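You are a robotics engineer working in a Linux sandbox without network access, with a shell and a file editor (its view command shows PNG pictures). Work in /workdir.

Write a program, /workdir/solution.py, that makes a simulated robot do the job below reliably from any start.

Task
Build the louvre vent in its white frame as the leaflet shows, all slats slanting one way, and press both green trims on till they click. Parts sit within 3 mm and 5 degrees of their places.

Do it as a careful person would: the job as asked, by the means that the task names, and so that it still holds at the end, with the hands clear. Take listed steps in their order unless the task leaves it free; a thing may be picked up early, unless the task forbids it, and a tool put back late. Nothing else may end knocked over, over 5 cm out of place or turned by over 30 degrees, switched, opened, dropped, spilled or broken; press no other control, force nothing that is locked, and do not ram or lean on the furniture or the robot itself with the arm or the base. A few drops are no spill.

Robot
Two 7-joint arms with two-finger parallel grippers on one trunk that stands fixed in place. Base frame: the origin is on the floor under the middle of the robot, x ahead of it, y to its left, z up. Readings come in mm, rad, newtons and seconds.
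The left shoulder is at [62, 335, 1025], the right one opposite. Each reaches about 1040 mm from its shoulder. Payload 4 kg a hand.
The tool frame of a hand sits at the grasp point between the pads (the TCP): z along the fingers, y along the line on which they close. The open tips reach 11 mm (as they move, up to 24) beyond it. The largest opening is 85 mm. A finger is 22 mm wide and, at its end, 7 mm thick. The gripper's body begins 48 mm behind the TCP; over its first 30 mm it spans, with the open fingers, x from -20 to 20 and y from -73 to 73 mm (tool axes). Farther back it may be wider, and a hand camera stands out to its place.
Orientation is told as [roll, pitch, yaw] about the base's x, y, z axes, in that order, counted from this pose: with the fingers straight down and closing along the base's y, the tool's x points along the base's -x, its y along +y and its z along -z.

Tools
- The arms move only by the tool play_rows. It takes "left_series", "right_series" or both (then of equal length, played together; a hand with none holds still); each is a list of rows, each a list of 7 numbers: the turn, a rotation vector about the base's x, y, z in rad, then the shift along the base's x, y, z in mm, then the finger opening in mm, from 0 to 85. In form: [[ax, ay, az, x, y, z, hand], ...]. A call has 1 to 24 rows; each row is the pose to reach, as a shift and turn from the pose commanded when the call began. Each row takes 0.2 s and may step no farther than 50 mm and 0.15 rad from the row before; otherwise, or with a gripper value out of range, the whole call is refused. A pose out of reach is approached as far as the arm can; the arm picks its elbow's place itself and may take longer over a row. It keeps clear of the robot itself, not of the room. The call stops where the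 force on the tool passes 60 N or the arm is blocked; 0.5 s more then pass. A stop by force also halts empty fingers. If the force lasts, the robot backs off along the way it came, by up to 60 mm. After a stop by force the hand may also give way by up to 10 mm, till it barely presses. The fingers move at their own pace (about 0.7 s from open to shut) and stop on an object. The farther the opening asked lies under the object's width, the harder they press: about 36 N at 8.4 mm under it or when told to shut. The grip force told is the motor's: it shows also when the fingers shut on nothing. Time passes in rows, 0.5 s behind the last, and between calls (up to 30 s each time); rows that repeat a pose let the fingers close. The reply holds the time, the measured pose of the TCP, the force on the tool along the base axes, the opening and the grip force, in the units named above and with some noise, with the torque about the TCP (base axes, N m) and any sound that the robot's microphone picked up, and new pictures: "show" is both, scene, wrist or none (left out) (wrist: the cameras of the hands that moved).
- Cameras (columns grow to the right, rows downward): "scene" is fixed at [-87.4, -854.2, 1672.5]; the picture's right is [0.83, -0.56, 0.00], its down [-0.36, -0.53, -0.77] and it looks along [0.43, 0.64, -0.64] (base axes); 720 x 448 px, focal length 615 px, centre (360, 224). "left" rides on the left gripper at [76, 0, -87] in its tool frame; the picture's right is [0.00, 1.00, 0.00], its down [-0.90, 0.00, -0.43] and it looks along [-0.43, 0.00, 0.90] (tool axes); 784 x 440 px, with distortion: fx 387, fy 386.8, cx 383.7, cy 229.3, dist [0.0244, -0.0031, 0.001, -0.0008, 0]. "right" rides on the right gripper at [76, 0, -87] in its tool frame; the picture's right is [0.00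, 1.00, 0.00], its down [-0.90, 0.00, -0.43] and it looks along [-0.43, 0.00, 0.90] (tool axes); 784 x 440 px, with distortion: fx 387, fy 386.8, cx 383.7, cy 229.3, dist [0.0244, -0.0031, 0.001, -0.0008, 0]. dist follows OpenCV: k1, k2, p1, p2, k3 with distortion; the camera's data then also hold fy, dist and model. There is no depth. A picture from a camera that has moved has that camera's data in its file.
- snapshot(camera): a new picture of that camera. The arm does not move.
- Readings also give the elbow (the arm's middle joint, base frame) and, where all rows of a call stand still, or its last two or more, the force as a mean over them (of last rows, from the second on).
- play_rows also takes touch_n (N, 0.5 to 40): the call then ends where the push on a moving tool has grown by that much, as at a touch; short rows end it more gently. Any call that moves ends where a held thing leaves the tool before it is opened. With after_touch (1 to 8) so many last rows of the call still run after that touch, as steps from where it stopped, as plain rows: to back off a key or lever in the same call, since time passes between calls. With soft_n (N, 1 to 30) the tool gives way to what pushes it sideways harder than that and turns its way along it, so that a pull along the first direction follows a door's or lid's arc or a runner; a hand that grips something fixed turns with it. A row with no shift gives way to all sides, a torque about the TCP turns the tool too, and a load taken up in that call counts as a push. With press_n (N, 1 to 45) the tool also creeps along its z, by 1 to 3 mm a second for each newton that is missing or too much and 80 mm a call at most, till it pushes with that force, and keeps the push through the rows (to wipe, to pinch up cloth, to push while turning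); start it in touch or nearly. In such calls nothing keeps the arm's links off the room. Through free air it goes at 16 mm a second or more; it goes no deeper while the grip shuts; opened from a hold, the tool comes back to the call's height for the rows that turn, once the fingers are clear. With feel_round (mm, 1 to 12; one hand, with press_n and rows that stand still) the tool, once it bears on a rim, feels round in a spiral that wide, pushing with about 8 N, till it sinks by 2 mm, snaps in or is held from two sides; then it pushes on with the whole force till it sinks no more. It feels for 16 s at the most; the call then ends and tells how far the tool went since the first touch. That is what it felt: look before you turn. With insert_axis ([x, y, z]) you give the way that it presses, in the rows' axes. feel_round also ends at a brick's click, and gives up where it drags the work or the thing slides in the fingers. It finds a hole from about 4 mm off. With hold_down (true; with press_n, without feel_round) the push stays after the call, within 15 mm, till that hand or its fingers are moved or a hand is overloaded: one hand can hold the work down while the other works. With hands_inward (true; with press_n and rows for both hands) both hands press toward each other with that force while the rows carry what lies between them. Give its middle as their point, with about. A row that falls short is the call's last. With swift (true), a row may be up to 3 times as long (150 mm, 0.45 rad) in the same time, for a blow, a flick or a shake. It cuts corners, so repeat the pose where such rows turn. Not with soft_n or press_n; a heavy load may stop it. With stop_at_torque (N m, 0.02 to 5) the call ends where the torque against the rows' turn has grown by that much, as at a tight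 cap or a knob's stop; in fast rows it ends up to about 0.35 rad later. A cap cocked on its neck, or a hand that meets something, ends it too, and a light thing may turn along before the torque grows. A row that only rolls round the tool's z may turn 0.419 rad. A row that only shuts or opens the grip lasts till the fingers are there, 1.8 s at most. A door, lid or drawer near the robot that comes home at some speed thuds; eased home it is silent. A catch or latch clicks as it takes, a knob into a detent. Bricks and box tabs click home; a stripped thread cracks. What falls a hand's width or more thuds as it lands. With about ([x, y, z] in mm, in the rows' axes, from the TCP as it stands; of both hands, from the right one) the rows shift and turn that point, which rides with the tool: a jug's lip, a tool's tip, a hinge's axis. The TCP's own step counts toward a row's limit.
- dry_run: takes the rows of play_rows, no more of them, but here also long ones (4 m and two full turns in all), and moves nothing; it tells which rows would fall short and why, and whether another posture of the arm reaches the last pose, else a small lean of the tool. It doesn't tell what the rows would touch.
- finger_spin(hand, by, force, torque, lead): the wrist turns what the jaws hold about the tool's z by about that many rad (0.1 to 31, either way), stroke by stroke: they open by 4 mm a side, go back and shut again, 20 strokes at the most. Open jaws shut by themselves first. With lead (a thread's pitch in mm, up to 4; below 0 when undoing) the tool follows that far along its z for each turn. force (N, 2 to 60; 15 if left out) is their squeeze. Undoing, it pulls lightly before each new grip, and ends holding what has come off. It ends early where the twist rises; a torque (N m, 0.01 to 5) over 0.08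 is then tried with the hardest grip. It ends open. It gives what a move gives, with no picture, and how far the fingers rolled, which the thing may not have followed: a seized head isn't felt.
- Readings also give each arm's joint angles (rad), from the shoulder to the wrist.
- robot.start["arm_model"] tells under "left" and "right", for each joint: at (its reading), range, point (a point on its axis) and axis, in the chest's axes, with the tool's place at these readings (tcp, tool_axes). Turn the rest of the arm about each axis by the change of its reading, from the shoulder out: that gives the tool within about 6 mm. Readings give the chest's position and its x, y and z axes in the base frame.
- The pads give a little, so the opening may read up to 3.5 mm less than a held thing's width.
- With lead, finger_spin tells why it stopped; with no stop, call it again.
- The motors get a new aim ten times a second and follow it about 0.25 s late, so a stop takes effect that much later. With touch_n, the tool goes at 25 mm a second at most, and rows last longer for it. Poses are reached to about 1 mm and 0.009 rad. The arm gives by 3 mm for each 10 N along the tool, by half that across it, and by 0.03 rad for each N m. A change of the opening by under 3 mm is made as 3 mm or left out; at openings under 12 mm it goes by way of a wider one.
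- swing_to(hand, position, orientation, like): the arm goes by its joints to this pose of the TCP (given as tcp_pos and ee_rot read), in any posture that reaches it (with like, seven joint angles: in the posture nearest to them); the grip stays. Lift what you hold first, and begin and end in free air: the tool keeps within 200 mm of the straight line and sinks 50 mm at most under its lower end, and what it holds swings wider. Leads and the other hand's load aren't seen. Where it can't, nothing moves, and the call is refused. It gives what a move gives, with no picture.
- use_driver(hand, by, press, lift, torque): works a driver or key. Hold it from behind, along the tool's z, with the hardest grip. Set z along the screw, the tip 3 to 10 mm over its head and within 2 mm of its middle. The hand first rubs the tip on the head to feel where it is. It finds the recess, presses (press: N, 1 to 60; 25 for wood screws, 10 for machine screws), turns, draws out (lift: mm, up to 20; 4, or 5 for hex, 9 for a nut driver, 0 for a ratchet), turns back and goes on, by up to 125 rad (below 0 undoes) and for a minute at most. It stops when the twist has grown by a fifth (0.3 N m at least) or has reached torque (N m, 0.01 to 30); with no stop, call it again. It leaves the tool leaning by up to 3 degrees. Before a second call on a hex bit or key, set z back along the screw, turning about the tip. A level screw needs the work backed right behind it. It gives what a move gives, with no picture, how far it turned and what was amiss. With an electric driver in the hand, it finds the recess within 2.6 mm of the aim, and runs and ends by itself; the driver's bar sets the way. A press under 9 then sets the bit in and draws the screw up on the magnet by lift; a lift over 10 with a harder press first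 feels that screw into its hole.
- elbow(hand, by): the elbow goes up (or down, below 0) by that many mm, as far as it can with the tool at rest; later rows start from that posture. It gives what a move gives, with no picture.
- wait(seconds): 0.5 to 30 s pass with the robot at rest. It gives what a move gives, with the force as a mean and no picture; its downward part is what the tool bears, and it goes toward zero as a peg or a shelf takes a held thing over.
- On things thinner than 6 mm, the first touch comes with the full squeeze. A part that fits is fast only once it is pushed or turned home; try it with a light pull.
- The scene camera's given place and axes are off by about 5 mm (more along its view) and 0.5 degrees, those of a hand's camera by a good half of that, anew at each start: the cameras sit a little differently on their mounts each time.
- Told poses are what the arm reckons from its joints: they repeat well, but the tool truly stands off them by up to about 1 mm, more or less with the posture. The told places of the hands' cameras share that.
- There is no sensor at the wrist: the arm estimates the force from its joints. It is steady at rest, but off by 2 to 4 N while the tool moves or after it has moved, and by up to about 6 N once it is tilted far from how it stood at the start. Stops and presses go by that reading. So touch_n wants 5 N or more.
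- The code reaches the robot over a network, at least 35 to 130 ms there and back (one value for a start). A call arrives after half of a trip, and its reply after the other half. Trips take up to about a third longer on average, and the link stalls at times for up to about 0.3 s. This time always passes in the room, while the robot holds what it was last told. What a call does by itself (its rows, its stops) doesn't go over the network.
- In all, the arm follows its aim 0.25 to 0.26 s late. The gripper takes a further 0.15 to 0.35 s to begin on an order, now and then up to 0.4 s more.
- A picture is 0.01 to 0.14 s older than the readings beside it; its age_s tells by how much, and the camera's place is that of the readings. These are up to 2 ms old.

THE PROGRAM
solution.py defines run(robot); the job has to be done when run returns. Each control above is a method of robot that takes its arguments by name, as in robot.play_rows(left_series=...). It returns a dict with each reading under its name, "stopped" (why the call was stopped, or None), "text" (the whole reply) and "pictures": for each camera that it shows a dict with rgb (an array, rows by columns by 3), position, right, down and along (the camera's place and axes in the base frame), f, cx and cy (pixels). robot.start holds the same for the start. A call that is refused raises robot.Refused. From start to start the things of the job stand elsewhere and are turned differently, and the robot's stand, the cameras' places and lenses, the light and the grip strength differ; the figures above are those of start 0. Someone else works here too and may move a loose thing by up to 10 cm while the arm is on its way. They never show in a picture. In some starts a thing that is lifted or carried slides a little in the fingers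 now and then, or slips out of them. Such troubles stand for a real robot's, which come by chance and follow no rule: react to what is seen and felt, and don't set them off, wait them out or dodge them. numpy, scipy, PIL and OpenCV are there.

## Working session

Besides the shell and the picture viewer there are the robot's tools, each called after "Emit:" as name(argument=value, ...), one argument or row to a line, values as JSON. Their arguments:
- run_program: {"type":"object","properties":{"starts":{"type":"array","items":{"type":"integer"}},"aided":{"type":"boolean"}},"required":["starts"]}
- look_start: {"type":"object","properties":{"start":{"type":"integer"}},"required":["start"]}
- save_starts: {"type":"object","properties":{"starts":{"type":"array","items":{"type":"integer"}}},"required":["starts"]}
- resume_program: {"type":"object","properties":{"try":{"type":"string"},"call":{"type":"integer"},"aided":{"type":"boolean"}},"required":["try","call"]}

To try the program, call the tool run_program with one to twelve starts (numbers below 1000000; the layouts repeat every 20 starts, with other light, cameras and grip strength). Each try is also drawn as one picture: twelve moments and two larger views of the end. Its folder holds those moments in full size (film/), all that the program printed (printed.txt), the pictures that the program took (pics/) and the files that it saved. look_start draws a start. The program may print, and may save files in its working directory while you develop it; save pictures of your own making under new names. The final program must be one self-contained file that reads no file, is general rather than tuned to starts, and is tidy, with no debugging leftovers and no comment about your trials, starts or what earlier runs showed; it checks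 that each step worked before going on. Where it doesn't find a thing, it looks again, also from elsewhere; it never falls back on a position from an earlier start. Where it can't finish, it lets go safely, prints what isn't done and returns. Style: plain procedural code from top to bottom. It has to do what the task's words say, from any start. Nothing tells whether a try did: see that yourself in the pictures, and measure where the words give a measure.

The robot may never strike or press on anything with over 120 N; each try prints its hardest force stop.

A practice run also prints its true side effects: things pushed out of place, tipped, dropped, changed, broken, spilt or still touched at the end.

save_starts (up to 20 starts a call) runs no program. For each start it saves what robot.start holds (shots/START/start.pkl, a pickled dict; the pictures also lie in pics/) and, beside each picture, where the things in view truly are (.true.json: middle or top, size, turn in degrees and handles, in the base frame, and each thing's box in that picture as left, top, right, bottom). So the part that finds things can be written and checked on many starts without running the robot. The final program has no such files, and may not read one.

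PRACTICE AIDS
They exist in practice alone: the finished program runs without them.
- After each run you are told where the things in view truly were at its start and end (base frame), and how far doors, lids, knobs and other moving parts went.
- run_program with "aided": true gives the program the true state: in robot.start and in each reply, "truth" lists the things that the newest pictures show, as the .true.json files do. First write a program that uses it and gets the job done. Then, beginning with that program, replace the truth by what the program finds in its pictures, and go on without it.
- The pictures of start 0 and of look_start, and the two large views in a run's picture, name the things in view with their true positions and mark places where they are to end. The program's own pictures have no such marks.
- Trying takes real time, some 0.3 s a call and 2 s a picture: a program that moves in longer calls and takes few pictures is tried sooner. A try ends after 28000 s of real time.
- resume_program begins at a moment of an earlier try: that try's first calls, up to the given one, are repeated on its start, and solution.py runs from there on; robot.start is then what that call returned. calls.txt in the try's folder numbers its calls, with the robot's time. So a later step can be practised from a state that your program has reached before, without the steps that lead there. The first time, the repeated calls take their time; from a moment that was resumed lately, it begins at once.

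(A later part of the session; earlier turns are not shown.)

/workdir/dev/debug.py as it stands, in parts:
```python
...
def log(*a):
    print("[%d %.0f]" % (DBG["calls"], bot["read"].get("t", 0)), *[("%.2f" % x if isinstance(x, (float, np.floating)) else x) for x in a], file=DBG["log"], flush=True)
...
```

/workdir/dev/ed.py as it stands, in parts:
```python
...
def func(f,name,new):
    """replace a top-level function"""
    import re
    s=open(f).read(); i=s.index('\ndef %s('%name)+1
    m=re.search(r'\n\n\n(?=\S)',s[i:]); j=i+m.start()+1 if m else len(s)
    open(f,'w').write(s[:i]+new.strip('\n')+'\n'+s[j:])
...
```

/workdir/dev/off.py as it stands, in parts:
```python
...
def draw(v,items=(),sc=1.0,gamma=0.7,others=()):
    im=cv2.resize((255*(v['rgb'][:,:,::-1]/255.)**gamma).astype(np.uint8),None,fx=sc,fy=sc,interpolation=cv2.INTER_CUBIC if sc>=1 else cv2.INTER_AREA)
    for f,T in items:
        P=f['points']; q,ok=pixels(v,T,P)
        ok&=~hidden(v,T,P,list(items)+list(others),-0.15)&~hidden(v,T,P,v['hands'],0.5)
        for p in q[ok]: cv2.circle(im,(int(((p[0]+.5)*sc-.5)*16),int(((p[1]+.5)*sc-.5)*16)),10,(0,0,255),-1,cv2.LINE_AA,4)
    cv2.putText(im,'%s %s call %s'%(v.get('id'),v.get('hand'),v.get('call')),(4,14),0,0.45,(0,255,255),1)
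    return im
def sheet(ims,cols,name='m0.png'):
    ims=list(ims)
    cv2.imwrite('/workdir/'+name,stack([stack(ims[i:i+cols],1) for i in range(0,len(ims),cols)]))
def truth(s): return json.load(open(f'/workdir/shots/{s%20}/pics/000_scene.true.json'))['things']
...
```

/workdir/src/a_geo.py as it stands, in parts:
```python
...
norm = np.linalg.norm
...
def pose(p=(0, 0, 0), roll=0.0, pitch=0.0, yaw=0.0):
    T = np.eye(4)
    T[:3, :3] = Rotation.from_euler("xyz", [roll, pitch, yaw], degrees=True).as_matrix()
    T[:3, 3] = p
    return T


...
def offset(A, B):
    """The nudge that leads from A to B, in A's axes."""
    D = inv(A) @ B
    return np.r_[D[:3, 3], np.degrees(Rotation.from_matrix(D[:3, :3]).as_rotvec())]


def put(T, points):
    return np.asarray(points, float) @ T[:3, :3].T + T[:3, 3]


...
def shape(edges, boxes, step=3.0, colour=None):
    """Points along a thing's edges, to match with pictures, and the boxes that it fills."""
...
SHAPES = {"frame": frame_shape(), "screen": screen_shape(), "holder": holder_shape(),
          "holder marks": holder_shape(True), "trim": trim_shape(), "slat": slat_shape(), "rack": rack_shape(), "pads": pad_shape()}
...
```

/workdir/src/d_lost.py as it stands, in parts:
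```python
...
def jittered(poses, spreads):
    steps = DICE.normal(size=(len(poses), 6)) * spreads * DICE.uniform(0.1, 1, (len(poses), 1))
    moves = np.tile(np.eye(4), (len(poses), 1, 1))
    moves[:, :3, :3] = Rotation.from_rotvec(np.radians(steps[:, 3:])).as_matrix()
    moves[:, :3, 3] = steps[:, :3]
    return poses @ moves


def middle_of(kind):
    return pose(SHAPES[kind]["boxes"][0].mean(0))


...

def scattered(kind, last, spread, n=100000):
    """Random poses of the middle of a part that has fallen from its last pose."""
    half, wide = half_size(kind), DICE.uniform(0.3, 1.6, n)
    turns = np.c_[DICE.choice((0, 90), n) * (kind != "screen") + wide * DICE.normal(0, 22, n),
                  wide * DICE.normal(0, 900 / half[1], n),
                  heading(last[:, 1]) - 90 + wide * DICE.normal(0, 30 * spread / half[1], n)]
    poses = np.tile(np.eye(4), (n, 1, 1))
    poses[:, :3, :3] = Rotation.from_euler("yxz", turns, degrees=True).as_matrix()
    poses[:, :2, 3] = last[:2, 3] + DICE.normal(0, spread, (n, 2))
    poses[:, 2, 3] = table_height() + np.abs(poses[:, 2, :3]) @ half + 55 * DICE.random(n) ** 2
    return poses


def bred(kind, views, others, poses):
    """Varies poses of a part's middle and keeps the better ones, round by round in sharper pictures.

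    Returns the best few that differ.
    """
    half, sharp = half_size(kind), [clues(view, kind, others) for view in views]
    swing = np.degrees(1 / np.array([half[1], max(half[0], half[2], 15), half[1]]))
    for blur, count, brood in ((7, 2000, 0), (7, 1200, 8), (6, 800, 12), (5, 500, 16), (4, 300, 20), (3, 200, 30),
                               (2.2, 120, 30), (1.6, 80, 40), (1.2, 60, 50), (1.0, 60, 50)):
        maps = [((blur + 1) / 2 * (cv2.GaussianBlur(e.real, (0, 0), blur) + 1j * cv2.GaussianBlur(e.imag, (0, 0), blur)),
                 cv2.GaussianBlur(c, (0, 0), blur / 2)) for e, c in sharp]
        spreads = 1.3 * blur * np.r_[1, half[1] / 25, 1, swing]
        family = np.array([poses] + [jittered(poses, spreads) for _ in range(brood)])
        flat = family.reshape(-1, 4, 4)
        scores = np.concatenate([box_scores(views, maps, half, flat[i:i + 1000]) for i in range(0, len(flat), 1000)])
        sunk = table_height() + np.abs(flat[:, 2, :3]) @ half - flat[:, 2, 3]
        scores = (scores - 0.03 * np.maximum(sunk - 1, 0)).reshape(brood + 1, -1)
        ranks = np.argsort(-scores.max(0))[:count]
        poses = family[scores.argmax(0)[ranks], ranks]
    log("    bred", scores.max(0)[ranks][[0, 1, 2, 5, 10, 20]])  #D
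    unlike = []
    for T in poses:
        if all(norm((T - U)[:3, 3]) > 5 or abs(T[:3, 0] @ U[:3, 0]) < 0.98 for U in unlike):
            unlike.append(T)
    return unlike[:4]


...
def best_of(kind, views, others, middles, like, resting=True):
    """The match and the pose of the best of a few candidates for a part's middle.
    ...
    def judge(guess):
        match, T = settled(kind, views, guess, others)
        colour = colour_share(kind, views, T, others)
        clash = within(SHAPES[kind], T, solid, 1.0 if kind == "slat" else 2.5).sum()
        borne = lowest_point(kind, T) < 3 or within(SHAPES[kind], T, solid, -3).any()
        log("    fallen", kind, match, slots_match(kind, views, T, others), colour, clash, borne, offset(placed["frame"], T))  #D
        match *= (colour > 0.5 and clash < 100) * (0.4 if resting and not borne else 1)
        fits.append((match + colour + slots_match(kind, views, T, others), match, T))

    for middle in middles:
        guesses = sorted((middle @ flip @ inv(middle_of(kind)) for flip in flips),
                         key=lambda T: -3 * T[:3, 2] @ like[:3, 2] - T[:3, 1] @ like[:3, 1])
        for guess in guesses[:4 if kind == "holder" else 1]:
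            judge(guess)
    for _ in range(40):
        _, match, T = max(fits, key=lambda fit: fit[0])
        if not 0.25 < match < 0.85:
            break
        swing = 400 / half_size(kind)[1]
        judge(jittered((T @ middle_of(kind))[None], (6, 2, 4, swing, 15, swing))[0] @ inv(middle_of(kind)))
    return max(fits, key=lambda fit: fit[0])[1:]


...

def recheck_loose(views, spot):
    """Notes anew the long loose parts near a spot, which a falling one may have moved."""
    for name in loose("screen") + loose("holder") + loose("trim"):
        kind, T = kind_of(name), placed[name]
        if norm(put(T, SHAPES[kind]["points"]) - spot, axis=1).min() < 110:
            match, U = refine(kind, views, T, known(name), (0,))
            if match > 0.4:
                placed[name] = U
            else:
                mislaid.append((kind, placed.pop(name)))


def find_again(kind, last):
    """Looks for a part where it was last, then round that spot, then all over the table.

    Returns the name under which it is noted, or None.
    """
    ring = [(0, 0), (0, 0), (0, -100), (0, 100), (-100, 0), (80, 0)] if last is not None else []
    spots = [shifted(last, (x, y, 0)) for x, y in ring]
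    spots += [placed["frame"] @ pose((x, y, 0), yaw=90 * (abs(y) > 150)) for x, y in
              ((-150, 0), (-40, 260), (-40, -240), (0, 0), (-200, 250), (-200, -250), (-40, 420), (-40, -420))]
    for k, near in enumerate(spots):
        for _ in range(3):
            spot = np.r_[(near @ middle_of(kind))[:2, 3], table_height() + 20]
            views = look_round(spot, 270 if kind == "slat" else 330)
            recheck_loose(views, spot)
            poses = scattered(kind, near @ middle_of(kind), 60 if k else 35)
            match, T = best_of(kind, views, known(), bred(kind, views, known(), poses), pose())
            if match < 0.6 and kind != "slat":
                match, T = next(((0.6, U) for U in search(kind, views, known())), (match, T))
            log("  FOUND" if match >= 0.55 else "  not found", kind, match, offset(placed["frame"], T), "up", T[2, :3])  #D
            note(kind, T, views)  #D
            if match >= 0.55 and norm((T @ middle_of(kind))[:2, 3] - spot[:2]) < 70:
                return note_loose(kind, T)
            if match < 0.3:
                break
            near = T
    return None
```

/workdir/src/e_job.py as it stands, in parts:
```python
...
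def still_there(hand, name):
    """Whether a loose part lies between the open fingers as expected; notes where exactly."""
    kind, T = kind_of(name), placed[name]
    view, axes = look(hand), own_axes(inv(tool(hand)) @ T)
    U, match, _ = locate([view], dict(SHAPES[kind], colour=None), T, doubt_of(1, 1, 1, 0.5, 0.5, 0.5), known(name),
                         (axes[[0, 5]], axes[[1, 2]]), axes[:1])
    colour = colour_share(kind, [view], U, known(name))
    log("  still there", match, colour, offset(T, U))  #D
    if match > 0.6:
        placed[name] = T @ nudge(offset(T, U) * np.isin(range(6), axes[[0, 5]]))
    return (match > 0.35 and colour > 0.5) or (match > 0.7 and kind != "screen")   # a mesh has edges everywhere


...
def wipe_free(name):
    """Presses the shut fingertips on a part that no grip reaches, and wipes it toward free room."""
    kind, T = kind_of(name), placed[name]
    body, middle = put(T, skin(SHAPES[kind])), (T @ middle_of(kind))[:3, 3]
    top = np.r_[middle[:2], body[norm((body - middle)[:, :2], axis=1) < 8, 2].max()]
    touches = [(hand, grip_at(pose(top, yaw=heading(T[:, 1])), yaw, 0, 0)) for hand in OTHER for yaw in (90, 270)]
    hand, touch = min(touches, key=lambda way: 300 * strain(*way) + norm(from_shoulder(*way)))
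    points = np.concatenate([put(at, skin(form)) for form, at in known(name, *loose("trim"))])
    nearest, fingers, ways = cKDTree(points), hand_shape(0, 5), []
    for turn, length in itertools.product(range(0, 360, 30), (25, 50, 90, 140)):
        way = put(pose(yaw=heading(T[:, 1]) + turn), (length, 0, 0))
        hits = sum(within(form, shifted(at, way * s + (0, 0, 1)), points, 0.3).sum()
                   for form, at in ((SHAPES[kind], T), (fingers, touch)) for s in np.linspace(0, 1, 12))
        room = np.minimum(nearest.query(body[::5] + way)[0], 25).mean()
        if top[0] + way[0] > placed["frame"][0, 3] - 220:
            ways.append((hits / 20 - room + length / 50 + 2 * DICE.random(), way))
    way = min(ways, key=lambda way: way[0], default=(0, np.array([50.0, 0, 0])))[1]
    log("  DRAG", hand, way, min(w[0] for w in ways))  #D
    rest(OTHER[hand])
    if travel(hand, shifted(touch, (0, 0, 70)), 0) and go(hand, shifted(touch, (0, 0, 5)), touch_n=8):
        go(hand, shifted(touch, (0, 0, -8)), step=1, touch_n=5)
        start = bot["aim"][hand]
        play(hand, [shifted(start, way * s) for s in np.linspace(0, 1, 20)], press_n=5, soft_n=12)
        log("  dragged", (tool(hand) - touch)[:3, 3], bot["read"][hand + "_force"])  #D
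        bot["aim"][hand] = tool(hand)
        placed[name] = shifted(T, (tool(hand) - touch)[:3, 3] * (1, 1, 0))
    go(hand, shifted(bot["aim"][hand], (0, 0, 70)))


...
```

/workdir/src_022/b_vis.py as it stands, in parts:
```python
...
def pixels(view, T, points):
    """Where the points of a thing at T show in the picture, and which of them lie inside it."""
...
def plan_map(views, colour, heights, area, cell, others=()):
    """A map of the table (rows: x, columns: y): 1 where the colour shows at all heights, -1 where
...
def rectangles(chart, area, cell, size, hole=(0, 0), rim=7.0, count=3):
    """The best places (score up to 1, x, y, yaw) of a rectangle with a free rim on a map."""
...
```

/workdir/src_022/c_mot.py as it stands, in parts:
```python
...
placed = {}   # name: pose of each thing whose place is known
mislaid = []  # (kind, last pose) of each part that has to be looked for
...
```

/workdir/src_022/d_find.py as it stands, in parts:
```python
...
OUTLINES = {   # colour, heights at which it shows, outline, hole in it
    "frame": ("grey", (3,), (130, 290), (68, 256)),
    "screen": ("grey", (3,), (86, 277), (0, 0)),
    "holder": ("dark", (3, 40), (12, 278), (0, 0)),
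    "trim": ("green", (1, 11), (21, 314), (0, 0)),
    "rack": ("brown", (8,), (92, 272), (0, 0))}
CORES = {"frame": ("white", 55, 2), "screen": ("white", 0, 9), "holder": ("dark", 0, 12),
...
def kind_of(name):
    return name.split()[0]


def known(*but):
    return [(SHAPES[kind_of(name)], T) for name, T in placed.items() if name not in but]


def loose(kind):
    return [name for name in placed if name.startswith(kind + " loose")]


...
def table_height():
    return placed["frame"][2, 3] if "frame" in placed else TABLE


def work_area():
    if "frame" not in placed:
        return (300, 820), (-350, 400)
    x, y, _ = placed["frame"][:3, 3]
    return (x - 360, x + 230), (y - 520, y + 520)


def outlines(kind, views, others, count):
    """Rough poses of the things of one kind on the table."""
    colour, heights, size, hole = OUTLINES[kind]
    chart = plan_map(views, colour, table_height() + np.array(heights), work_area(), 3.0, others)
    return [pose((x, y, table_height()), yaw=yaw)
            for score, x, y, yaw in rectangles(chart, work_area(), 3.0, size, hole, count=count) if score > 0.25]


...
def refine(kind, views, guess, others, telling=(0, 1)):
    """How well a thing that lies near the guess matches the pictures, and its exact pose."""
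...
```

Emit:
resume_program(
  try="021_start1",
  call=235,
)

```text
start 1: the program ran to its end; ended at 1082 s after 162 calls; force stops 0; side effects: none; picture: runs/023_start1/film.png
truly, at the start (base frame, mm): insect screen middle [630.0, 431.0, 749.0], turned 10.0 degrees; slat holder middle [483.0, 116.0, 762.0], turned -91.0 degrees; slat holder middle [395.0, 111.0, 762.0], turned 102.0 degrees; louvre slat middle [449.0, -182.0, 769.0], turned 0.0 degrees; louvre slat middle [483.0, -182.0, 769.0], turned 0.0 degrees; louvre slat middle [517.0, -182.0, 769.0], turned 0.0 degrees; louvre slat middle [551.0, -182.0, 769.0], turned 0.0 degrees; louvre slat middle [585.0, -182.0, 769.0], turned 0.0 degrees; louvre slat middle [619.0, -182.0, 769.0], turned 0.0 degrees; louvre slat middle [653.0, -182.0, 769.0], turned 0.0 degrees; louvre slat middle [687.0, -182.0, 769.0], turned 0.0 degrees; cover trim middle [546.0, 320.0, 746.0], turned -3.0 degrees; cover trim middle [561.0, -76.0, 746.0], turned -2.0 degrees; louvre frame middle [608.0, 120.0, 775.0], turned -90.0 degrees; louvre leaflet middle [875.0, 89.0, 873.0], turned -95.0 degrees
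truly, at the end (base frame, mm): insect screen middle [608.0, 120.0, 752.0], turned 90.0 degrees; slat holder middle [664.0, 121.0, 765.0], turned -90.0 degrees; slat holder middle [553.0, 121.0, 765.0], turned -90.0 degrees; louvre slat middle [609.0, 232.0, 782.0], turned 90.0 degrees; louvre slat middle [608.0, 200.0, 782.0], turned 90.0 degrees; louvre slat middle [608.0, 168.0, 782.0], turned 90.0 degrees; louvre slat middle [608.0, 136.0, 782.0], turned 90.0 degrees; louvre slat middle [632.0, -61.0, 741.0], turned -2.0 degrees; louvre slat middle [619.0, -184.0, 769.0], turned 0.0 degrees; louvre slat middle [653.0, -184.0, 769.0], turned 0.0 degrees; louvre slat middle [687.0, -188.0, 769.0], turned 0.0 degrees; cover trim middle [546.0, 320.0, 746.0], turned -3.0 degrees; cover trim middle [561.0, -95.0, 746.0], turned 0.0 degrees; louvre frame middle [608.0, 120.0, 775.0], turned -90.0 degrees
Not done: slat 5
```

```bash
cd /workdir && dev/lg 023_start1 STEP "anchor\|refine\|fallen\|bred" | sed 's/np.float64//; s/array//; s/  */ /g' | head -70
```

```text
[235 491] STEP slat 5
[243 502] FOUND slat 0.82 [ 18.98 -178.79 0.04 -23.08 27.01 80.12] up [-0.54 0.01 0.84]
[243 502] plan slat loose 0 None
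[243 502] DRAG right [ 9.57 -23.1 0. ] -23.61
[249 552] dragged [ 10.16 -21.18 -28.27] [-2.1, 1.1, 5.7]
[250 554] SHORT right [ 2.37 -0.4 -3.5 -0.06 0.17 -0.11]
[261 574] FOUND slat 0.57 [ 22.56 -181.3 2.21 57.88 -57.94 75.07] up [0.97 0.01 0.26]
[261 574] plan slat loose 0 ((10.1), 'left', 90, ([ 40.42, 0. , -12. , 12. , 3.15, 3.15, 179.54]))
[262 606] UNTWIST right [-0.693, 0.661, -1.253, 1.391, -2.519, -1.52, 1.058]
[266 624] near look slat loose 0 0.90 [ 0.59 -4.91 -0.15 -0.23 -0.02 -0.02]
[269 627] still there 0.88 0.77 [ 1.24 -0.06 0.13 -0.01 -0.14 -0.21]
[271 632] reply play_rows ["stopped in row 8 (left hand): TOUCH"]
[271 632] at grip [ 0.35 0.52 -6.19 -0.67 0.24 -0.09] [-1.1, 0.9, 3.1]
[282 651] FOUND slat 0.57 [ 22.18 -181.48 2.36 58.17 -57.62 75.11] up [0.97 0.01 0.26]
[282 651] plan slat loose 0 ((10.9), 'left', 90, ([ 48.5 , 0. , -12. , 12. , 3.53, 3.53, 179.79]))
[286 690] near look slat loose 0 0.89 [ 0.74 -3.86 -0.41 -0.48 -0.02 -0.02]
[289 693] still there 0.85 0.79 [ 1.18 -0.22 0.09 -0.02 -0.13 -0.15]
[291 698] reply play_rows ["stopped in row 13 (left hand): TOUCH"]
[291 698] at grip [ 0.83 4.33 -5.04 -1.16 0.25 0.19] [1.2, 1.2, 1.1]
[292 700] SHORT left [-0.59 -4.56 -0.99 1.04 -0.13 -0.3 ]
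[303 719] FOUND slat 0.58 [ 22.15 -181.53 2.44 58.23 -57.94 74.97] up [0.97 0.01 0.26]
[303 719] plan slat loose 0 ((11.1), 'left', 90, ([ 32.33, 0. , -8. , 12. , 2.55, 2.55, 179.68]))
[307 758] near look slat loose 0 0.72 [-0.01 -0.98 -1.32 -0.43 0.03 0.02]
[310 762] still there 0.87 0.76 [ 2.08 -0.01 0.72 0.05 0.05 -0.18]
[312 766] reply play_rows ["stopped in row 8 (left hand): TOUCH"]
[312 766] at grip [ 0.35 0.24 -3.14 -0.29 -0.08 0.06] [-0.5, 0.0, 2.1]
[313 766] still there 0.85 0.78 [ 1.95 -0.02 0.1 0.03 0.13 -0.32]
[314 768] gap 0.00 18.60 [-0.5, -2.1, 7.7]
[316 772] SHORT left [ 0.9 3. -6.38 -0.46 0.17 0.02]
[327 791] not found slat 0.00 [ -18.98 -233.2 25.72 -2.21 -34.91 82.64] up [ 0.37 -0.38 0.85]
[335 818] FOUND slat 0.57 [ 213.08 -237.82 2.05 -63.5 69.7 68.15] up [-1. 0.02 0.05]
[343 861] FOUND slat 0.56 [ 213.05 -237.86 1.54 -59.48 65.23 69.42] up [-0.99 0.01 0.15]
[343 861] plan slat loose 0 ((34.5), 'right', -90, ([ 48.5 , -10. , 8. , 12. , 1.38, 1.38, 175.12]))
[346 898] near look slat loose 0 0.52 [-0.02 -0.05 0.36 0.25 0.01 0.01]
[349 902] still there 0.01 0.91 [ 0.09 -0.15 0.09 0.04 0.01 -0.02]
[358 918] FOUND slat 0.57 [ 213.05 -237.65 1.49 -57.74 63.19 70.34] up [-0.98 0. 0.19]
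[358 918] plan slat loose 0 ((35.6), 'right', -90, ([ 48.5 , -10. , 8. , 5. , 0.8 , 0.8 , 174.91]))
[361 954] near look slat loose 0 0.51 [-0.09 -0.06 0.11 0.22 0. 0. ]
[364 958] still there 0.03 0.92 [ 0.08 -0.18 -0.04 0.05 0.02 -0.02]
[373 975] FOUND slat 0.57 [ 213.06 -237.81 1.57 -59.67 65.32 69.4 ] up [-0.99 0. 0.14]
[373 975] plan slat loose 0 ((36.3), 'right', -90, ([ 48.5 , -10. , 8. , 6. , 1.45, 1.45, 175.22]))
[376 1011] near look slat loose 0 0.53 [0.11 0.35 0.04 0.39 0.01 0. ]
[379 1015] still there 0.01 0.92 [ 0.08 -0.1 0.36 0.08 0.02 -0.02]
[388 1033] FOUND slat 0.56 [ 213.47 -237.85 1.55 -59.58 65.14 69.3 ] up [-0.99 0. 0.15]
[388 1033] plan slat loose 0 ((36.2), 'right', -90, ([ 48.5 , -10. , 8. , 6. , 1.26, 1.26, 175.12]))
[391 1070] near look slat loose 0 0.54 [0.07 0.24 0.1 0.26 0.01 0. ]
[394 1073] still there 0.00 0.91 [ 0.14 -0.19 0.21 0.1 0.03 -0.03]
[396 1079] UNTWIST right [0.616, 0.49, 1.03, 1.447, -0.421, 1.433, -1.152]
```

View /workdir/runs/023_start1/film.png

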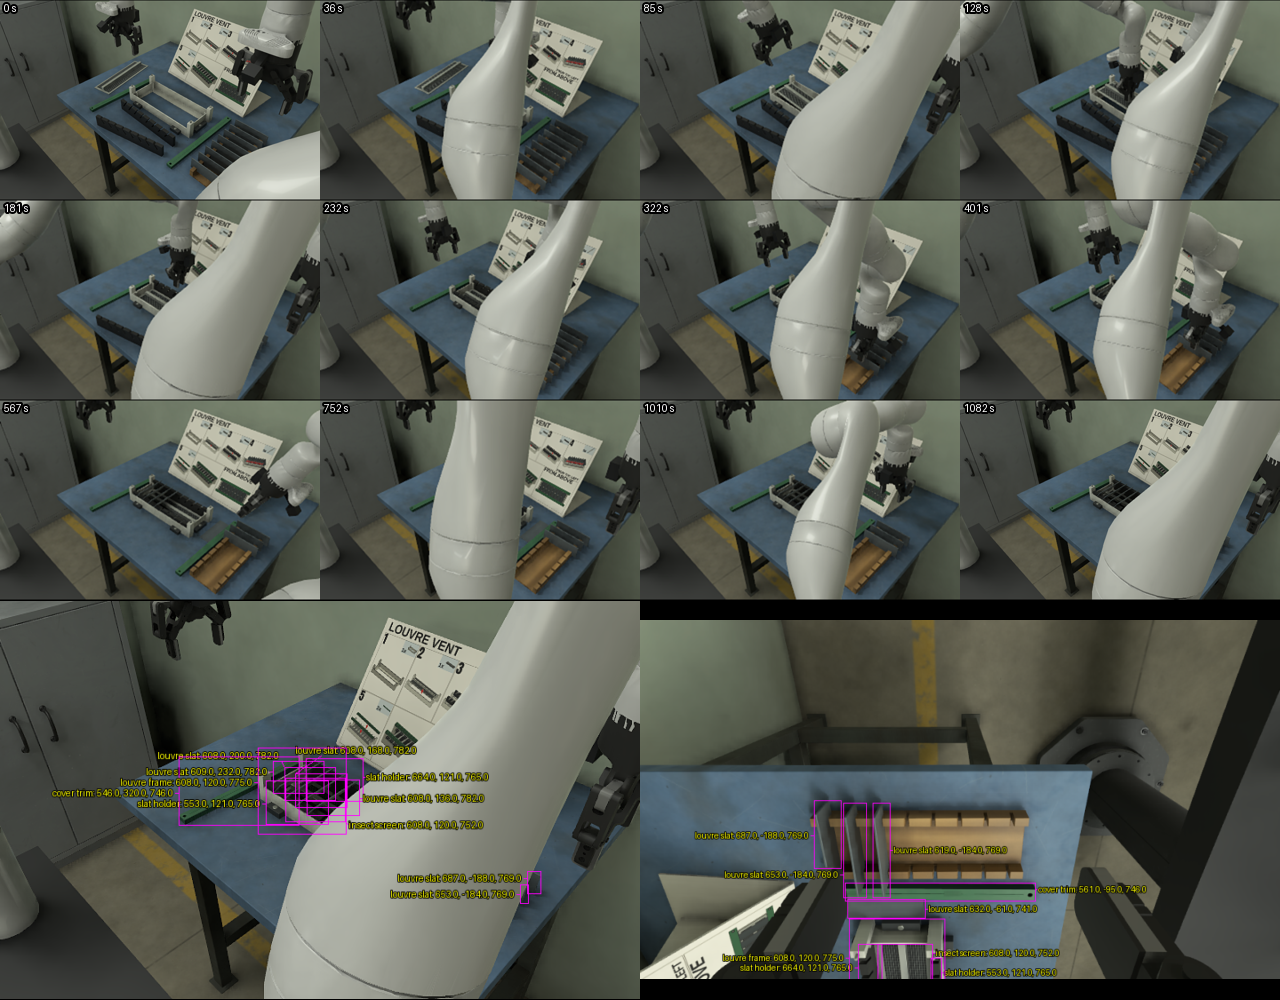

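```bash
cd /workdir && ls runs/023_start1/f*.pkl | xargs -n1 basename | tr '\n' ' '; grep -n "fallen" runs/023_start1/log.txt | sed -n '45,60p' | cut -c1-130; cat > dev/crop.py <<'E'
from dev.off import *
def crops(run,n,T=None,sc=2.0):
    f=L('%s/f%03d.pkl'%(RD(run),n)); T=f['T'] if T is None else T; ims=[]
    for i,P in f['views']:
        v=V(run,i); v['pose']=P
        im=draw(v,[(SHAPES[f['kind']],T)],sc)
        q=pixels(v,T@middle_of(f['kind']),np.zeros((1,3)))[0][0]*sc
        x,y=int(np.clip(q[0]-200,0,im.shape[1]-400)),int(np.clip(q[1]-150,0,im.shape[0]-300))
        ims.append(im[y:y+300,x:x+400])
    return ims
if __name__=='__main__':
    sheet(sum([crops(sys.argv[1],int(n),sc=float(sys.argv[2])) for n in sys.argv[3:]],[]),4)
E
python3 -m dev.crop 023_start1 2 5 $(ls runs/023_start1/f*.pkl | sed -n '5p;8p' | sed 's/.*f0*\([0-9]*\).pkl/\1/')
```

```text
f001.pkl f005.pkl f011.pkl f017.pkl f024.pkl f028.pkl f032.pkl f038.pkl f044.pkl f050.pkl 64:[261 574]     fallen slat 0.57 0.00 0.91 0 True [  23.97 -180.84    1.72   59.37  -62.32   73.48]
65:[261 574]     fallen slat 0.27 0.00 0.28 0 True [  23.4  -185.84    5.62   74.48  -88.25   61.64]
66:[261 574]     fallen slat 0.55 0.00 0.91 0 True [  23.96 -181.19    2.5    59.55  -63.05   73.57]
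67:[261 574]     fallen slat 0.57 0.00 0.91 0 True [  23.92 -180.82    1.68   59.43  -62.21   73.49]
68:[261 574]     fallen slat 0.19 0.00 0.56 0 True [  26.05 -182.12   -2.19   63.48  -66.29   60.75]
69:[261 574]     fallen slat 0.56 0.00 0.91 0 True [  23.95 -180.76    1.6    59.38  -62.22   73.5 ]
70:[261 574]     fallen slat 0.56 0.00 0.91 0 True [  24.03 -180.75    1.6    59.23  -62.39   73.51]
71:[261 574]     fallen slat 0.27 0.00 0.91 0 True [  24.57 -178.13   -2.54   55.29  -59.25   71.53]
72:[261 574]     fallen slat 0.50 0.00 0.91 0 True [  23.18 -180.82    1.64   60.12  -60.5    73.19]
73:[261 574]     fallen slat 0.24 0.00 0.46 0 True [  24.95 -184.05    0.03   59.61  -71.67   67.21]
74:[261 574]     fallen slat 0.57 0.00 0.91 0 True [  24.09 -180.7     1.51   59.03  -62.5    73.53]
75:[261 574]     fallen slat 0.49 0.00 0.91 0 True [  22.57 -180.31    1.19   62.12  -59.69   73.65]
76:[261 574]     fallen slat 0.36 0.00 0.75 0 True [  22.45 -176.35    3.19   70.15  -80.05   68.94]
77:[261 574]     fallen slat 0.28 0.00 0.91 0 True [  23.32 -179.2    -2.11   59.26  -56.88   77.43]
78:[261 574]     fallen slat 0.39 0.00 0.88 0 True [  23.63 -178.39   -0.91   65.48  -65.49   71.94]
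79:[261 574]     fallen slat 0.52 0.00 0.91 0 True [  22.34 -180.82    1.71   62.21  -59.55   73.64]
```

View /workdir/m0.png

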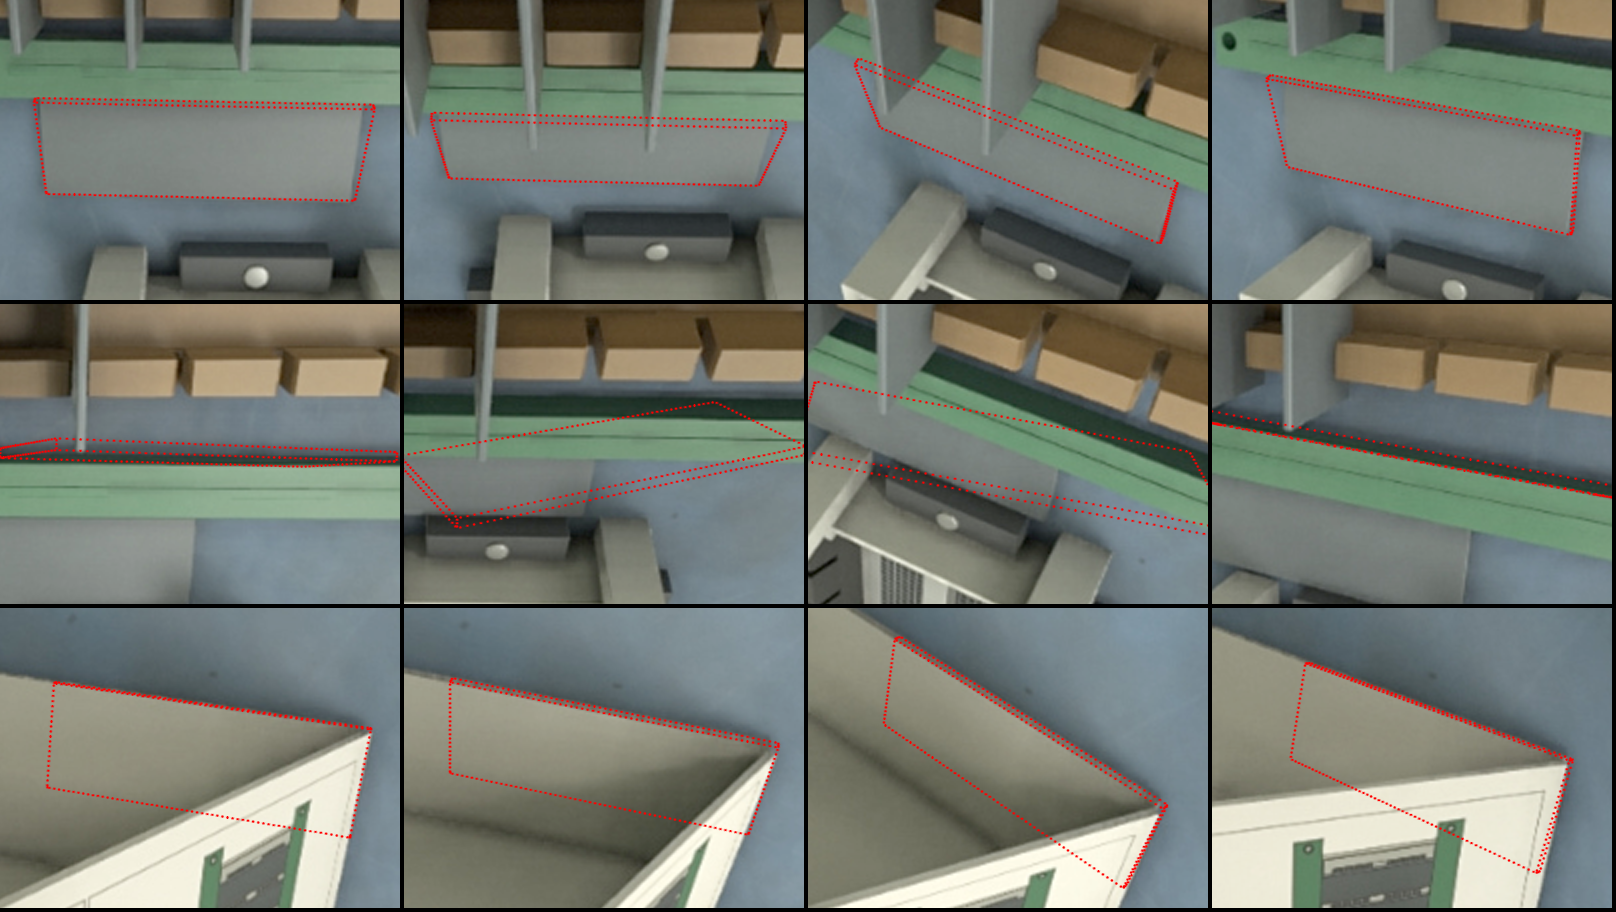

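```bash
cd /workdir && python3 - <<'E'
from dev.ed import *
sub(e,'known(name, *loose("trim"))','known(name)')
sub(d,'''    "rack": ("brown"''','''    "slat": ("grey", (3,), (42, 121), (0, 0)),
    "rack": ("brown"''')
func(l,'recheck_loose','''
def recheck_loose(views, spot):
    """Notes anew the long loose parts near a spot, which a falling one may have moved."""
    for name in loose("screen") + loose("holder") + loose("trim"):
        kind, T = kind_of(name), placed[name]
        if norm(put(T, SHAPES[kind]["points"]) - spot, axis=1).min() < 110:
            match, U = refine(kind, views, T, known(name), (0,))
            if match < 0.4:
                moved = jittered(np.tile(T @ middle_of(kind), (5000, 1, 1)), (25, 25, 1, 1, 2, 10))
                match, U = best_of(kind, views, known(name), bred(kind, views, known(name), moved), T)
                log("  MOVED", name, match, offset(T, U))  #D
            if match >= 0.4:
                placed[name] = U
            else:
                mislaid.append((kind, placed.pop(name)))
''')
sub(l,'''            poses = scattered(kind, near @ middle_of(kind), 60 if k else 35)
            match, T = best_of(kind, views, known(), bred(kind, views, known(), poses), pose())
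''','''            middles = bred(kind, views, known(), scattered(kind, near @ middle_of(kind), 60 if k else 35))
            if kind == "slat":   # lying flat, it shows more by its colour than by its edges
                middles += [T @ pose((0, 0, 1.5), pitch=90) for T in outlines(kind, views, known(), 3)]
            match, T = best_of(kind, views, known(), middles, pose())
''')
sub(l,'''        log("    fallen", kind''','''        by_leaflet = (T @ middle_of(kind) - placed["frame"])[0, 3] > 140
        log("    fallen", kind''')
sub(l,'''        match *= (colour > 0.5 and clash < 100) * (0.4 if resting and not borne else 1)''','''        match *= (colour > 0.5 and clash < 100) * (0.4 if resting and not borne else 1) * (0.75 if by_leaflet else 1)''')
E
cat > dev/t_find.py <<'E'
from dev.off import *
import dev.off as O
O.log=lambda *a: log(*a) if 'MOVED' in a[0] else None
run=sys.argv[1]
for n in map(int,sys.argv[4:]):
    f=L('runs/%s/f%03d.pkl'%(run,n)); vs=[]; kind=f['kind']
    for i,P in f['views']:
        v=V(run,i); v['pose']=P; vs.append(v)
    placed.clear(); placed.update(vs[0]['placed']); t=time.time()
    near=placed['frame']@pose((float(sys.argv[2]),float(sys.argv[3]),0),yaw=90)
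    recheck_loose(vs,near[:3,3])
    middles = bred(kind, vs, known(), scattered(kind, near @ middle_of(kind), 35)); t1=time.time()
    fl=[T @ pose((0, 0, 1.5), pitch=90) for T in outlines(kind, vs, known(), 3)]; print([offset(placed['frame'],T)[:2] for T in fl],time.time()-t1)
    m,T=best_of(kind,vs,known(),middles+fl,pose())
    print(n,'%.2f'%m,offset(placed['frame'],T@middle_of(kind)),T[2,:3],'%.1f'%(time.time()-t))
E
python3 -m dev.t_find 023_start1 20 -180 1 5 11 24 28 32
```

```text
[array([ 176.7 , -175.31]), array([185.85, -88.32]), array([207.24, 136.64])] 2.1051571369171143
1 0.48 [201.    85.79  12.68   1.66  62.05  -6.8 ] [-0.88 -0.03  0.47] 37.2
  MOVED trim loose 1 0.83 [-35.67   0.75  -0.4    0.09   0.68   1.23]
[array([ 176.7 , -175.31]), array([185.85, -88.32]), array([207.24, 136.64])] 2.050055742263794
5 0.83 [  23.7  -201.34    1.14  -69.28  -68.02  -69.9 ] [ 1.   -0.01  0.02] 77.8
[array([ 176.7 , -175.31]), array([185.85, -88.32]), array([207.23, 133.64])] 2.1824991703033447
11 0.58 [  22.49 -201.78    7.91   57.89  -57.95   75.12] [0.97 0.01 0.26] 37.3
[array([ 176.7 , -175.31]), array([185.85, -88.32]), array([207.23, 133.64])] 2.1272666454315186
24 0.68 [  23.65 -182.51    5.02   63.24  -63.89   72.46] [ 0.99 -0.    0.13] 38.8
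[array([ 176.7 , -175.31]), array([185.85, -88.32]), array([207.23, 133.64])] 2.029902935028076
28 0.68 [  23.9  -182.71    5.33   64.13   63.01  -72.98] [-0.99  0.01  0.13] 38.4
[array([  23.69, -178.04]), array([204.22, 127.65]), array([ 176.7 , -175.31])] 1.635803461074829
32 0.61 [  24.33 -182.57    4.82   64.59   63.36  -72.81] [-0.99  0.01  0.13] 35.6
```

```bash
cd /workdir && python3 - <<'E'
from dev.off import *
for s in range(20):
    th=truth(s); fr=[t for t in th if 'frame' in t['name']][0]; lf=[t for t in th if 'leaflet' in t['name']]
    o=np.array(fr['middle'])
    print(s,o[:2],[ (np.array(t['middle'])-o,t['size'],t.get('turn')) for t in lf], [(t['name'][:6],(np.array(t['middle'])-o)[:2]) for t in th if t['name'].split()[-1] in('screen','trim')])
print(th[0])
E
```

```text
Traceback (most recent call last):
  File "<stdin>", line 4, in <module>
KeyError: 'middle'
```

```bash
cd /workdir && python3 - <<'E'
from dev.off import *
print(truth(0)[-1])
def mid(t): return np.array([v for k,v in t.items() if 'middle' in k or 'centre' in k][0])
for s in range(20):
    th=truth(s); fr=[t for t in th if 'frame' in t['name']][0]; lf=[t for t in th if 'leaflet' in t['name']]
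    o=mid(fr)
    print(s,o[:2],[ (mid(t)-o,[v for k,v in t.items() if 'turn' in k or 'size' in k]) for t in lf], [(t['name'][:6],(mid(t)-o)[:2]) for t in th if t['name'].split()[-1] in('screen',)])
E
```

```text
{'name': 'louvre leaflet', 'centre': [843.0, 24.0, 873.0], 'size': [420.0, 193.0, 265.0], 'yaw': -80.0, 'tilt': 0, 'foot_top_z': [740.0, 1005.0], 'box': [388, 76, 552, 255]}
0 [558.  20.] [(array([285.,   4.,  98.]), [[420.0, 193.0, 265.0]])] [('insect', array([-74., 301.]))]
1 [608. 120.] [(array([267., -31.,  98.]), [[420.0, 193.0, 265.0]])] [('insect', array([ 22., 311.]))]
2 [558. -30.] [] [('insect', array([-27., 315.]))]
3 [608.  70.] [] [('insect', array([ 57., 304.]))]
4 [558.  20.] [] [('insect', array([-77., 319.]))]
5 [558. 120.] [(array([292.,  36.,  98.]), [[420.0, 193.0, 265.0]])] [('insect', array([-84., 304.]))]
6 [508. -30.] [] [('insect', array([ 12., 323.]))]
7 [608.  20.] [] [('insect', array([  2., 306.]))]
8 [508. -30.] [(array([253.,  85.,  98.]), [[420.0, 193.0, 265.0]])] [('insect', array([-84., 312.]))]
9 [508. -30.] [(array([237., -33.,  98.]), [[420.0, 193.0, 265.0]])] [('insect', array([ 43., 297.]))]
10 [558. -30.] [] [('insect', array([-14., 322.]))]
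11 [608.  20.] [] [('insect', array([-110.,  313.]))]
12 [608. -80.] [] [('insect', array([ -2., 316.]))]
13 [558. -30.] [] [('insect', array([-83., 317.]))]
14 [508. 120.] [(array([280.,  85.,  98.]), [[420.0, 193.0, 265.0]])] [('insect', array([-20., 294.]))]
15 [558.  20.] [(array([276., -59.,  98.]), [[420.0, 193.0, 265.0]])] [('insect', array([-74., 315.]))]
16 [658. -80.] [] [('insect', array([-92., 293.]))]
17 [458.  70.] [(array([319.,  47.,  98.]), [[420.0, 193.0, 265.0]])] [('insect', array([ 15., 301.]))]
18 [558.  20.] [(array([275., -12.,  98.]), [[420.0, 193.0, 265.0]])] [('insect', array([-21., 319.]))]
19 [558. -80.] [] [('insect', array([-71., 301.]))]
```

```bash
cd /workdir && python3 - <<'E'
from dev.ed import *
sub(l,'''        by_leaflet = (T @ middle_of(kind) - placed["frame"])[0, 3] > 140
''','')
sub(l,'''(colour > 0.5 and clash < 100) * (0.4 if resting and not borne else 1) * (0.75 if by_leaflet else 1)''','''(colour > 0.5 and clash < 100 and not by_leaflet(T)) * (0.4 if resting and not borne else 1)''')
sub(l,'''def scattered(''','''def by_leaflet(poses):
    """Whether poses lie behind the frame, where the leaflet's drawings and stand look like parts."""
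    away = poses[..., :2, 3] - placed["frame"][:2, 3]
    return (away[..., 0] > 140) & (np.abs(away[..., 1]) < 280)


def scattered(''')
sub(l,'(scores - 0.03 * np.maximum(sunk - 1, 0))','(scores - 0.03 * np.maximum(sunk - 1, 0) - by_leaflet(flat))')
sub(l,'''                middles += [T @ pose((0, 0, 1.5), pitch=90) for T in outlines(kind, views, known(), 3)]''','''                middles += [T @ pose((0, 0, 1.5), pitch=90) for T in outlines(kind, views, known(), 12)
                            if not by_leaflet(T)][:2]''')
sub(l,'''        fits.append((match + colour + slots''','''        fits.append((match + 0.5 * colour + slots''')
sub('dev/t_find.py',"known(), 3)]","known(), 12) if not by_leaflet(T)][:2]")
E
python3 -m dev.t_find 023_start1 20 -180 1 5 11 24 28 32
```

```text
[array([207.8 , 457.64]), array([ 54.8 , 460.91])] 2.1305506229400635
1 0.76 [  20.62 -168.14   18.07  -29.02   33.16   78.59] [-0.65 -0.    0.76] 37.8
  MOVED trim loose 1 0.83 [-35.48   0.39  -0.51   0.37   0.01   1.38]
[array([  20.65, -202.04]), array([207.8 , 457.64])] 2.1946771144866943
5 0.87 [  23.68 -201.26    0.15  -67.34  -65.64  -70.32] [ 1.   -0.02  0.06] 68.8
[array([ 60.8 , 457.89]), array([207.79, 454.64])] 2.085181713104248
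11 0.57 [  23.26 -201.39    5.78   59.03  -62.49   73.47] [ 0.98 -0.02  0.2 ] 37.6
[array([ 57.8, 457.9]), array([  23.7 , -175.04])] 2.2452547550201416
24 0.68 [  23.73 -182.49    4.99   62.99  -64.05   72.5 ] [ 0.99 -0.01  0.13] 42.3
[array([ 57.8, 457.9]), array([210.79, 454.63])] 1.963686466217041
28 0.38 [ 55.64 459.35   1.7    8.55  86.23  -6.21] [-1.    0.03  0.06] 31.3
[array([  23.69, -178.04]), array([138.8 , 457.76])] 1.4830565452575684
32 0.61 [  23.05 -180.31    1.15   67.19   66.66  -71.13] [-1.    0.    0.06] 34.3
```

```bash
cd /workdir && python3 - <<'E'
from dev.ed import *
sub(d,'''def outlines(kind, views, others, count):
    """Rough poses of the things of one kind on the table."""
    colour, heights, size, hole = OUTLINES[kind]
    chart = plan_map(views, colour, table_height() + np.array(heights), work_area(), 3.0, others)
    return [pose((x, y, table_height()), yaw=yaw)
            for score, x, y, yaw in rectangles(chart, work_area(), 3.0, size, hole, count=count) if score > 0.25]''','''def outlines(kind, views, others, count, area=None):
    """Rough poses of the things of one kind on the table."""
    (colour, heights, size, hole), area = OUTLINES[kind], area or work_area()
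    chart = plan_map(views, colour, table_height() + np.array(heights), area, 3.0, others)
    return [pose((x, y, table_height()), yaw=yaw)
            for score, x, y, yaw in rectangles(chart, area, 3.0, size, hole, count=count) if score > 0.25]''')
sub(l,'''                middles += [T @ pose((0, 0, 1.5), pitch=90) for T in outlines(kind, views, known(), 12)
                            if not by_leaflet(T)][:2]''','''                area = [(at - 130, at + 130) for at in spot[:2]]
                middles += [T @ pose((0, 0, 1.5), pitch=90) for T in outlines(kind, views, known(), 3, area)]''')
sub(l,'for _ in range(40):','for _ in range(30):')
sub('dev/t_find.py',"known(), 12) if not by_leaflet(T)][:2]","known(), 3, [(a-130,a+130) for a in near[:2,3]])]")
E
python3 -m dev.t_find 023_start1 20 -180 11 24 28 32; python3 - <<'E'
import cProfile,pstats,sys
sys.argv=['x','023_start1','20','-180','24']
cProfile.run("import dev.t_find",'/tmp/p'); pstats.Stats('/tmp/p').sort_stats('cumtime').print_stats(18)
E
```

```text
[array([  21.97, -199.  ])] 0.41268491744995117
11 0.58 [  22.1  -201.76    7.86   58.43  -57.56   75.05] [0.97 0.01 0.26] 26.6
[array([  25.01, -175.01]), array([  64.08, -133.08])] 0.41385340690612793
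24 0.69 [  23.63 -182.45    4.94   63.31  -63.81   72.45] [ 0.99 -0.    0.13] 26.3
[array([  25.01, -175.01]), array([  64.08, -133.08])] 0.36330461502075195
28 0.68 [  23.94 -182.68    5.3   -74.56   74.85   64.41] [-0.99 -0.01 -0.13] 23.2
[array([  22., -178.]), array([  61.08, -136.07]), array([ -13.93, -138.94])] 0.2431344985961914
32 0.61 [  24.39 -182.58    4.84   64.56   63.28  -72.85] [-0.99  0.01  0.13] 19.4
[array([  25.01, -175.01]), array([  64.08, -133.08])] 0.2958958148956299
24 0.68 [  23.7  -182.46    4.96  -74.55   75.01   65.01] [-0.99 -0.   -0.13] 20.1
Fri Dec 25 10:23:18 2026    /tmp/p

         4261480 function calls (4246528 primitive calls) in 20.543 seconds

   Ordered by: cumulative time
   List reduced from 2311 to 18 due to restriction <18>

   ncalls  tottime  percall  cumtime  percall filename:lineno(function)
    391/1    0.004    0.000   20.543   20.543 {built-in method builtins.exec}
        1    0.000    0.000   20.543   20.543 <string>:1(<module>)
    479/1    0.002    0.000   20.543   20.543 <frozen importlib._bootstrap>:1349(_find_and_load)
    478/1    0.002    0.000   20.543   20.543 <frozen importlib._bootstrap>:1304(_find_and_load_unlocked)
   1125/4    0.005    0.000   20.543    5.136 <frozen importlib._bootstrap>:480(_call_with_frames_removed)
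    458/2    0.001    0.000   20.543   10.271 <frozen importlib._bootstrap>:911(_load_unlocked)
    370/1    0.001    0.000   20.543   20.543 <frozen importlib._bootstrap_external>:1017(exec_module)
        1    0.000    0.000   20.542   20.542 /workdir/dev/t_find.py:1(<module>)
        1    0.001    0.001   10.657   10.657 /workdir/src/d_lost.py:130(best_of)
       36    0.001    0.000   10.638    0.295 /workdir/src/d_lost.py:138(judge)
       36    0.001    0.000   10.254    0.285 /workdir/src/d_lost.py:121(settled)
       72    0.038    0.001   10.253    0.142 /workdir/src/b_vis.py:117(locate)
      432    0.016    0.000   10.010    0.023 /workdir/src/b_vis.py:70(scan_all)
     1728    0.922    0.001    9.994    0.006 /workdir/src/b_vis.py:44(scan)
        1    0.041    0.041    8.969    8.969 /workdir/src/d_lost.py:94(bred)
      190    2.486    0.013    7.937    0.042 /workdir/src/d_lost.py:30(box_scores)
     3656    2.441    0.001    7.171    0.002 /workdir/src/b_vis.py:30(hidden)
   351400    6.872    0.000    6.872    0.000 {method 'reduce' of 'numpy.ufunc' objects}
```

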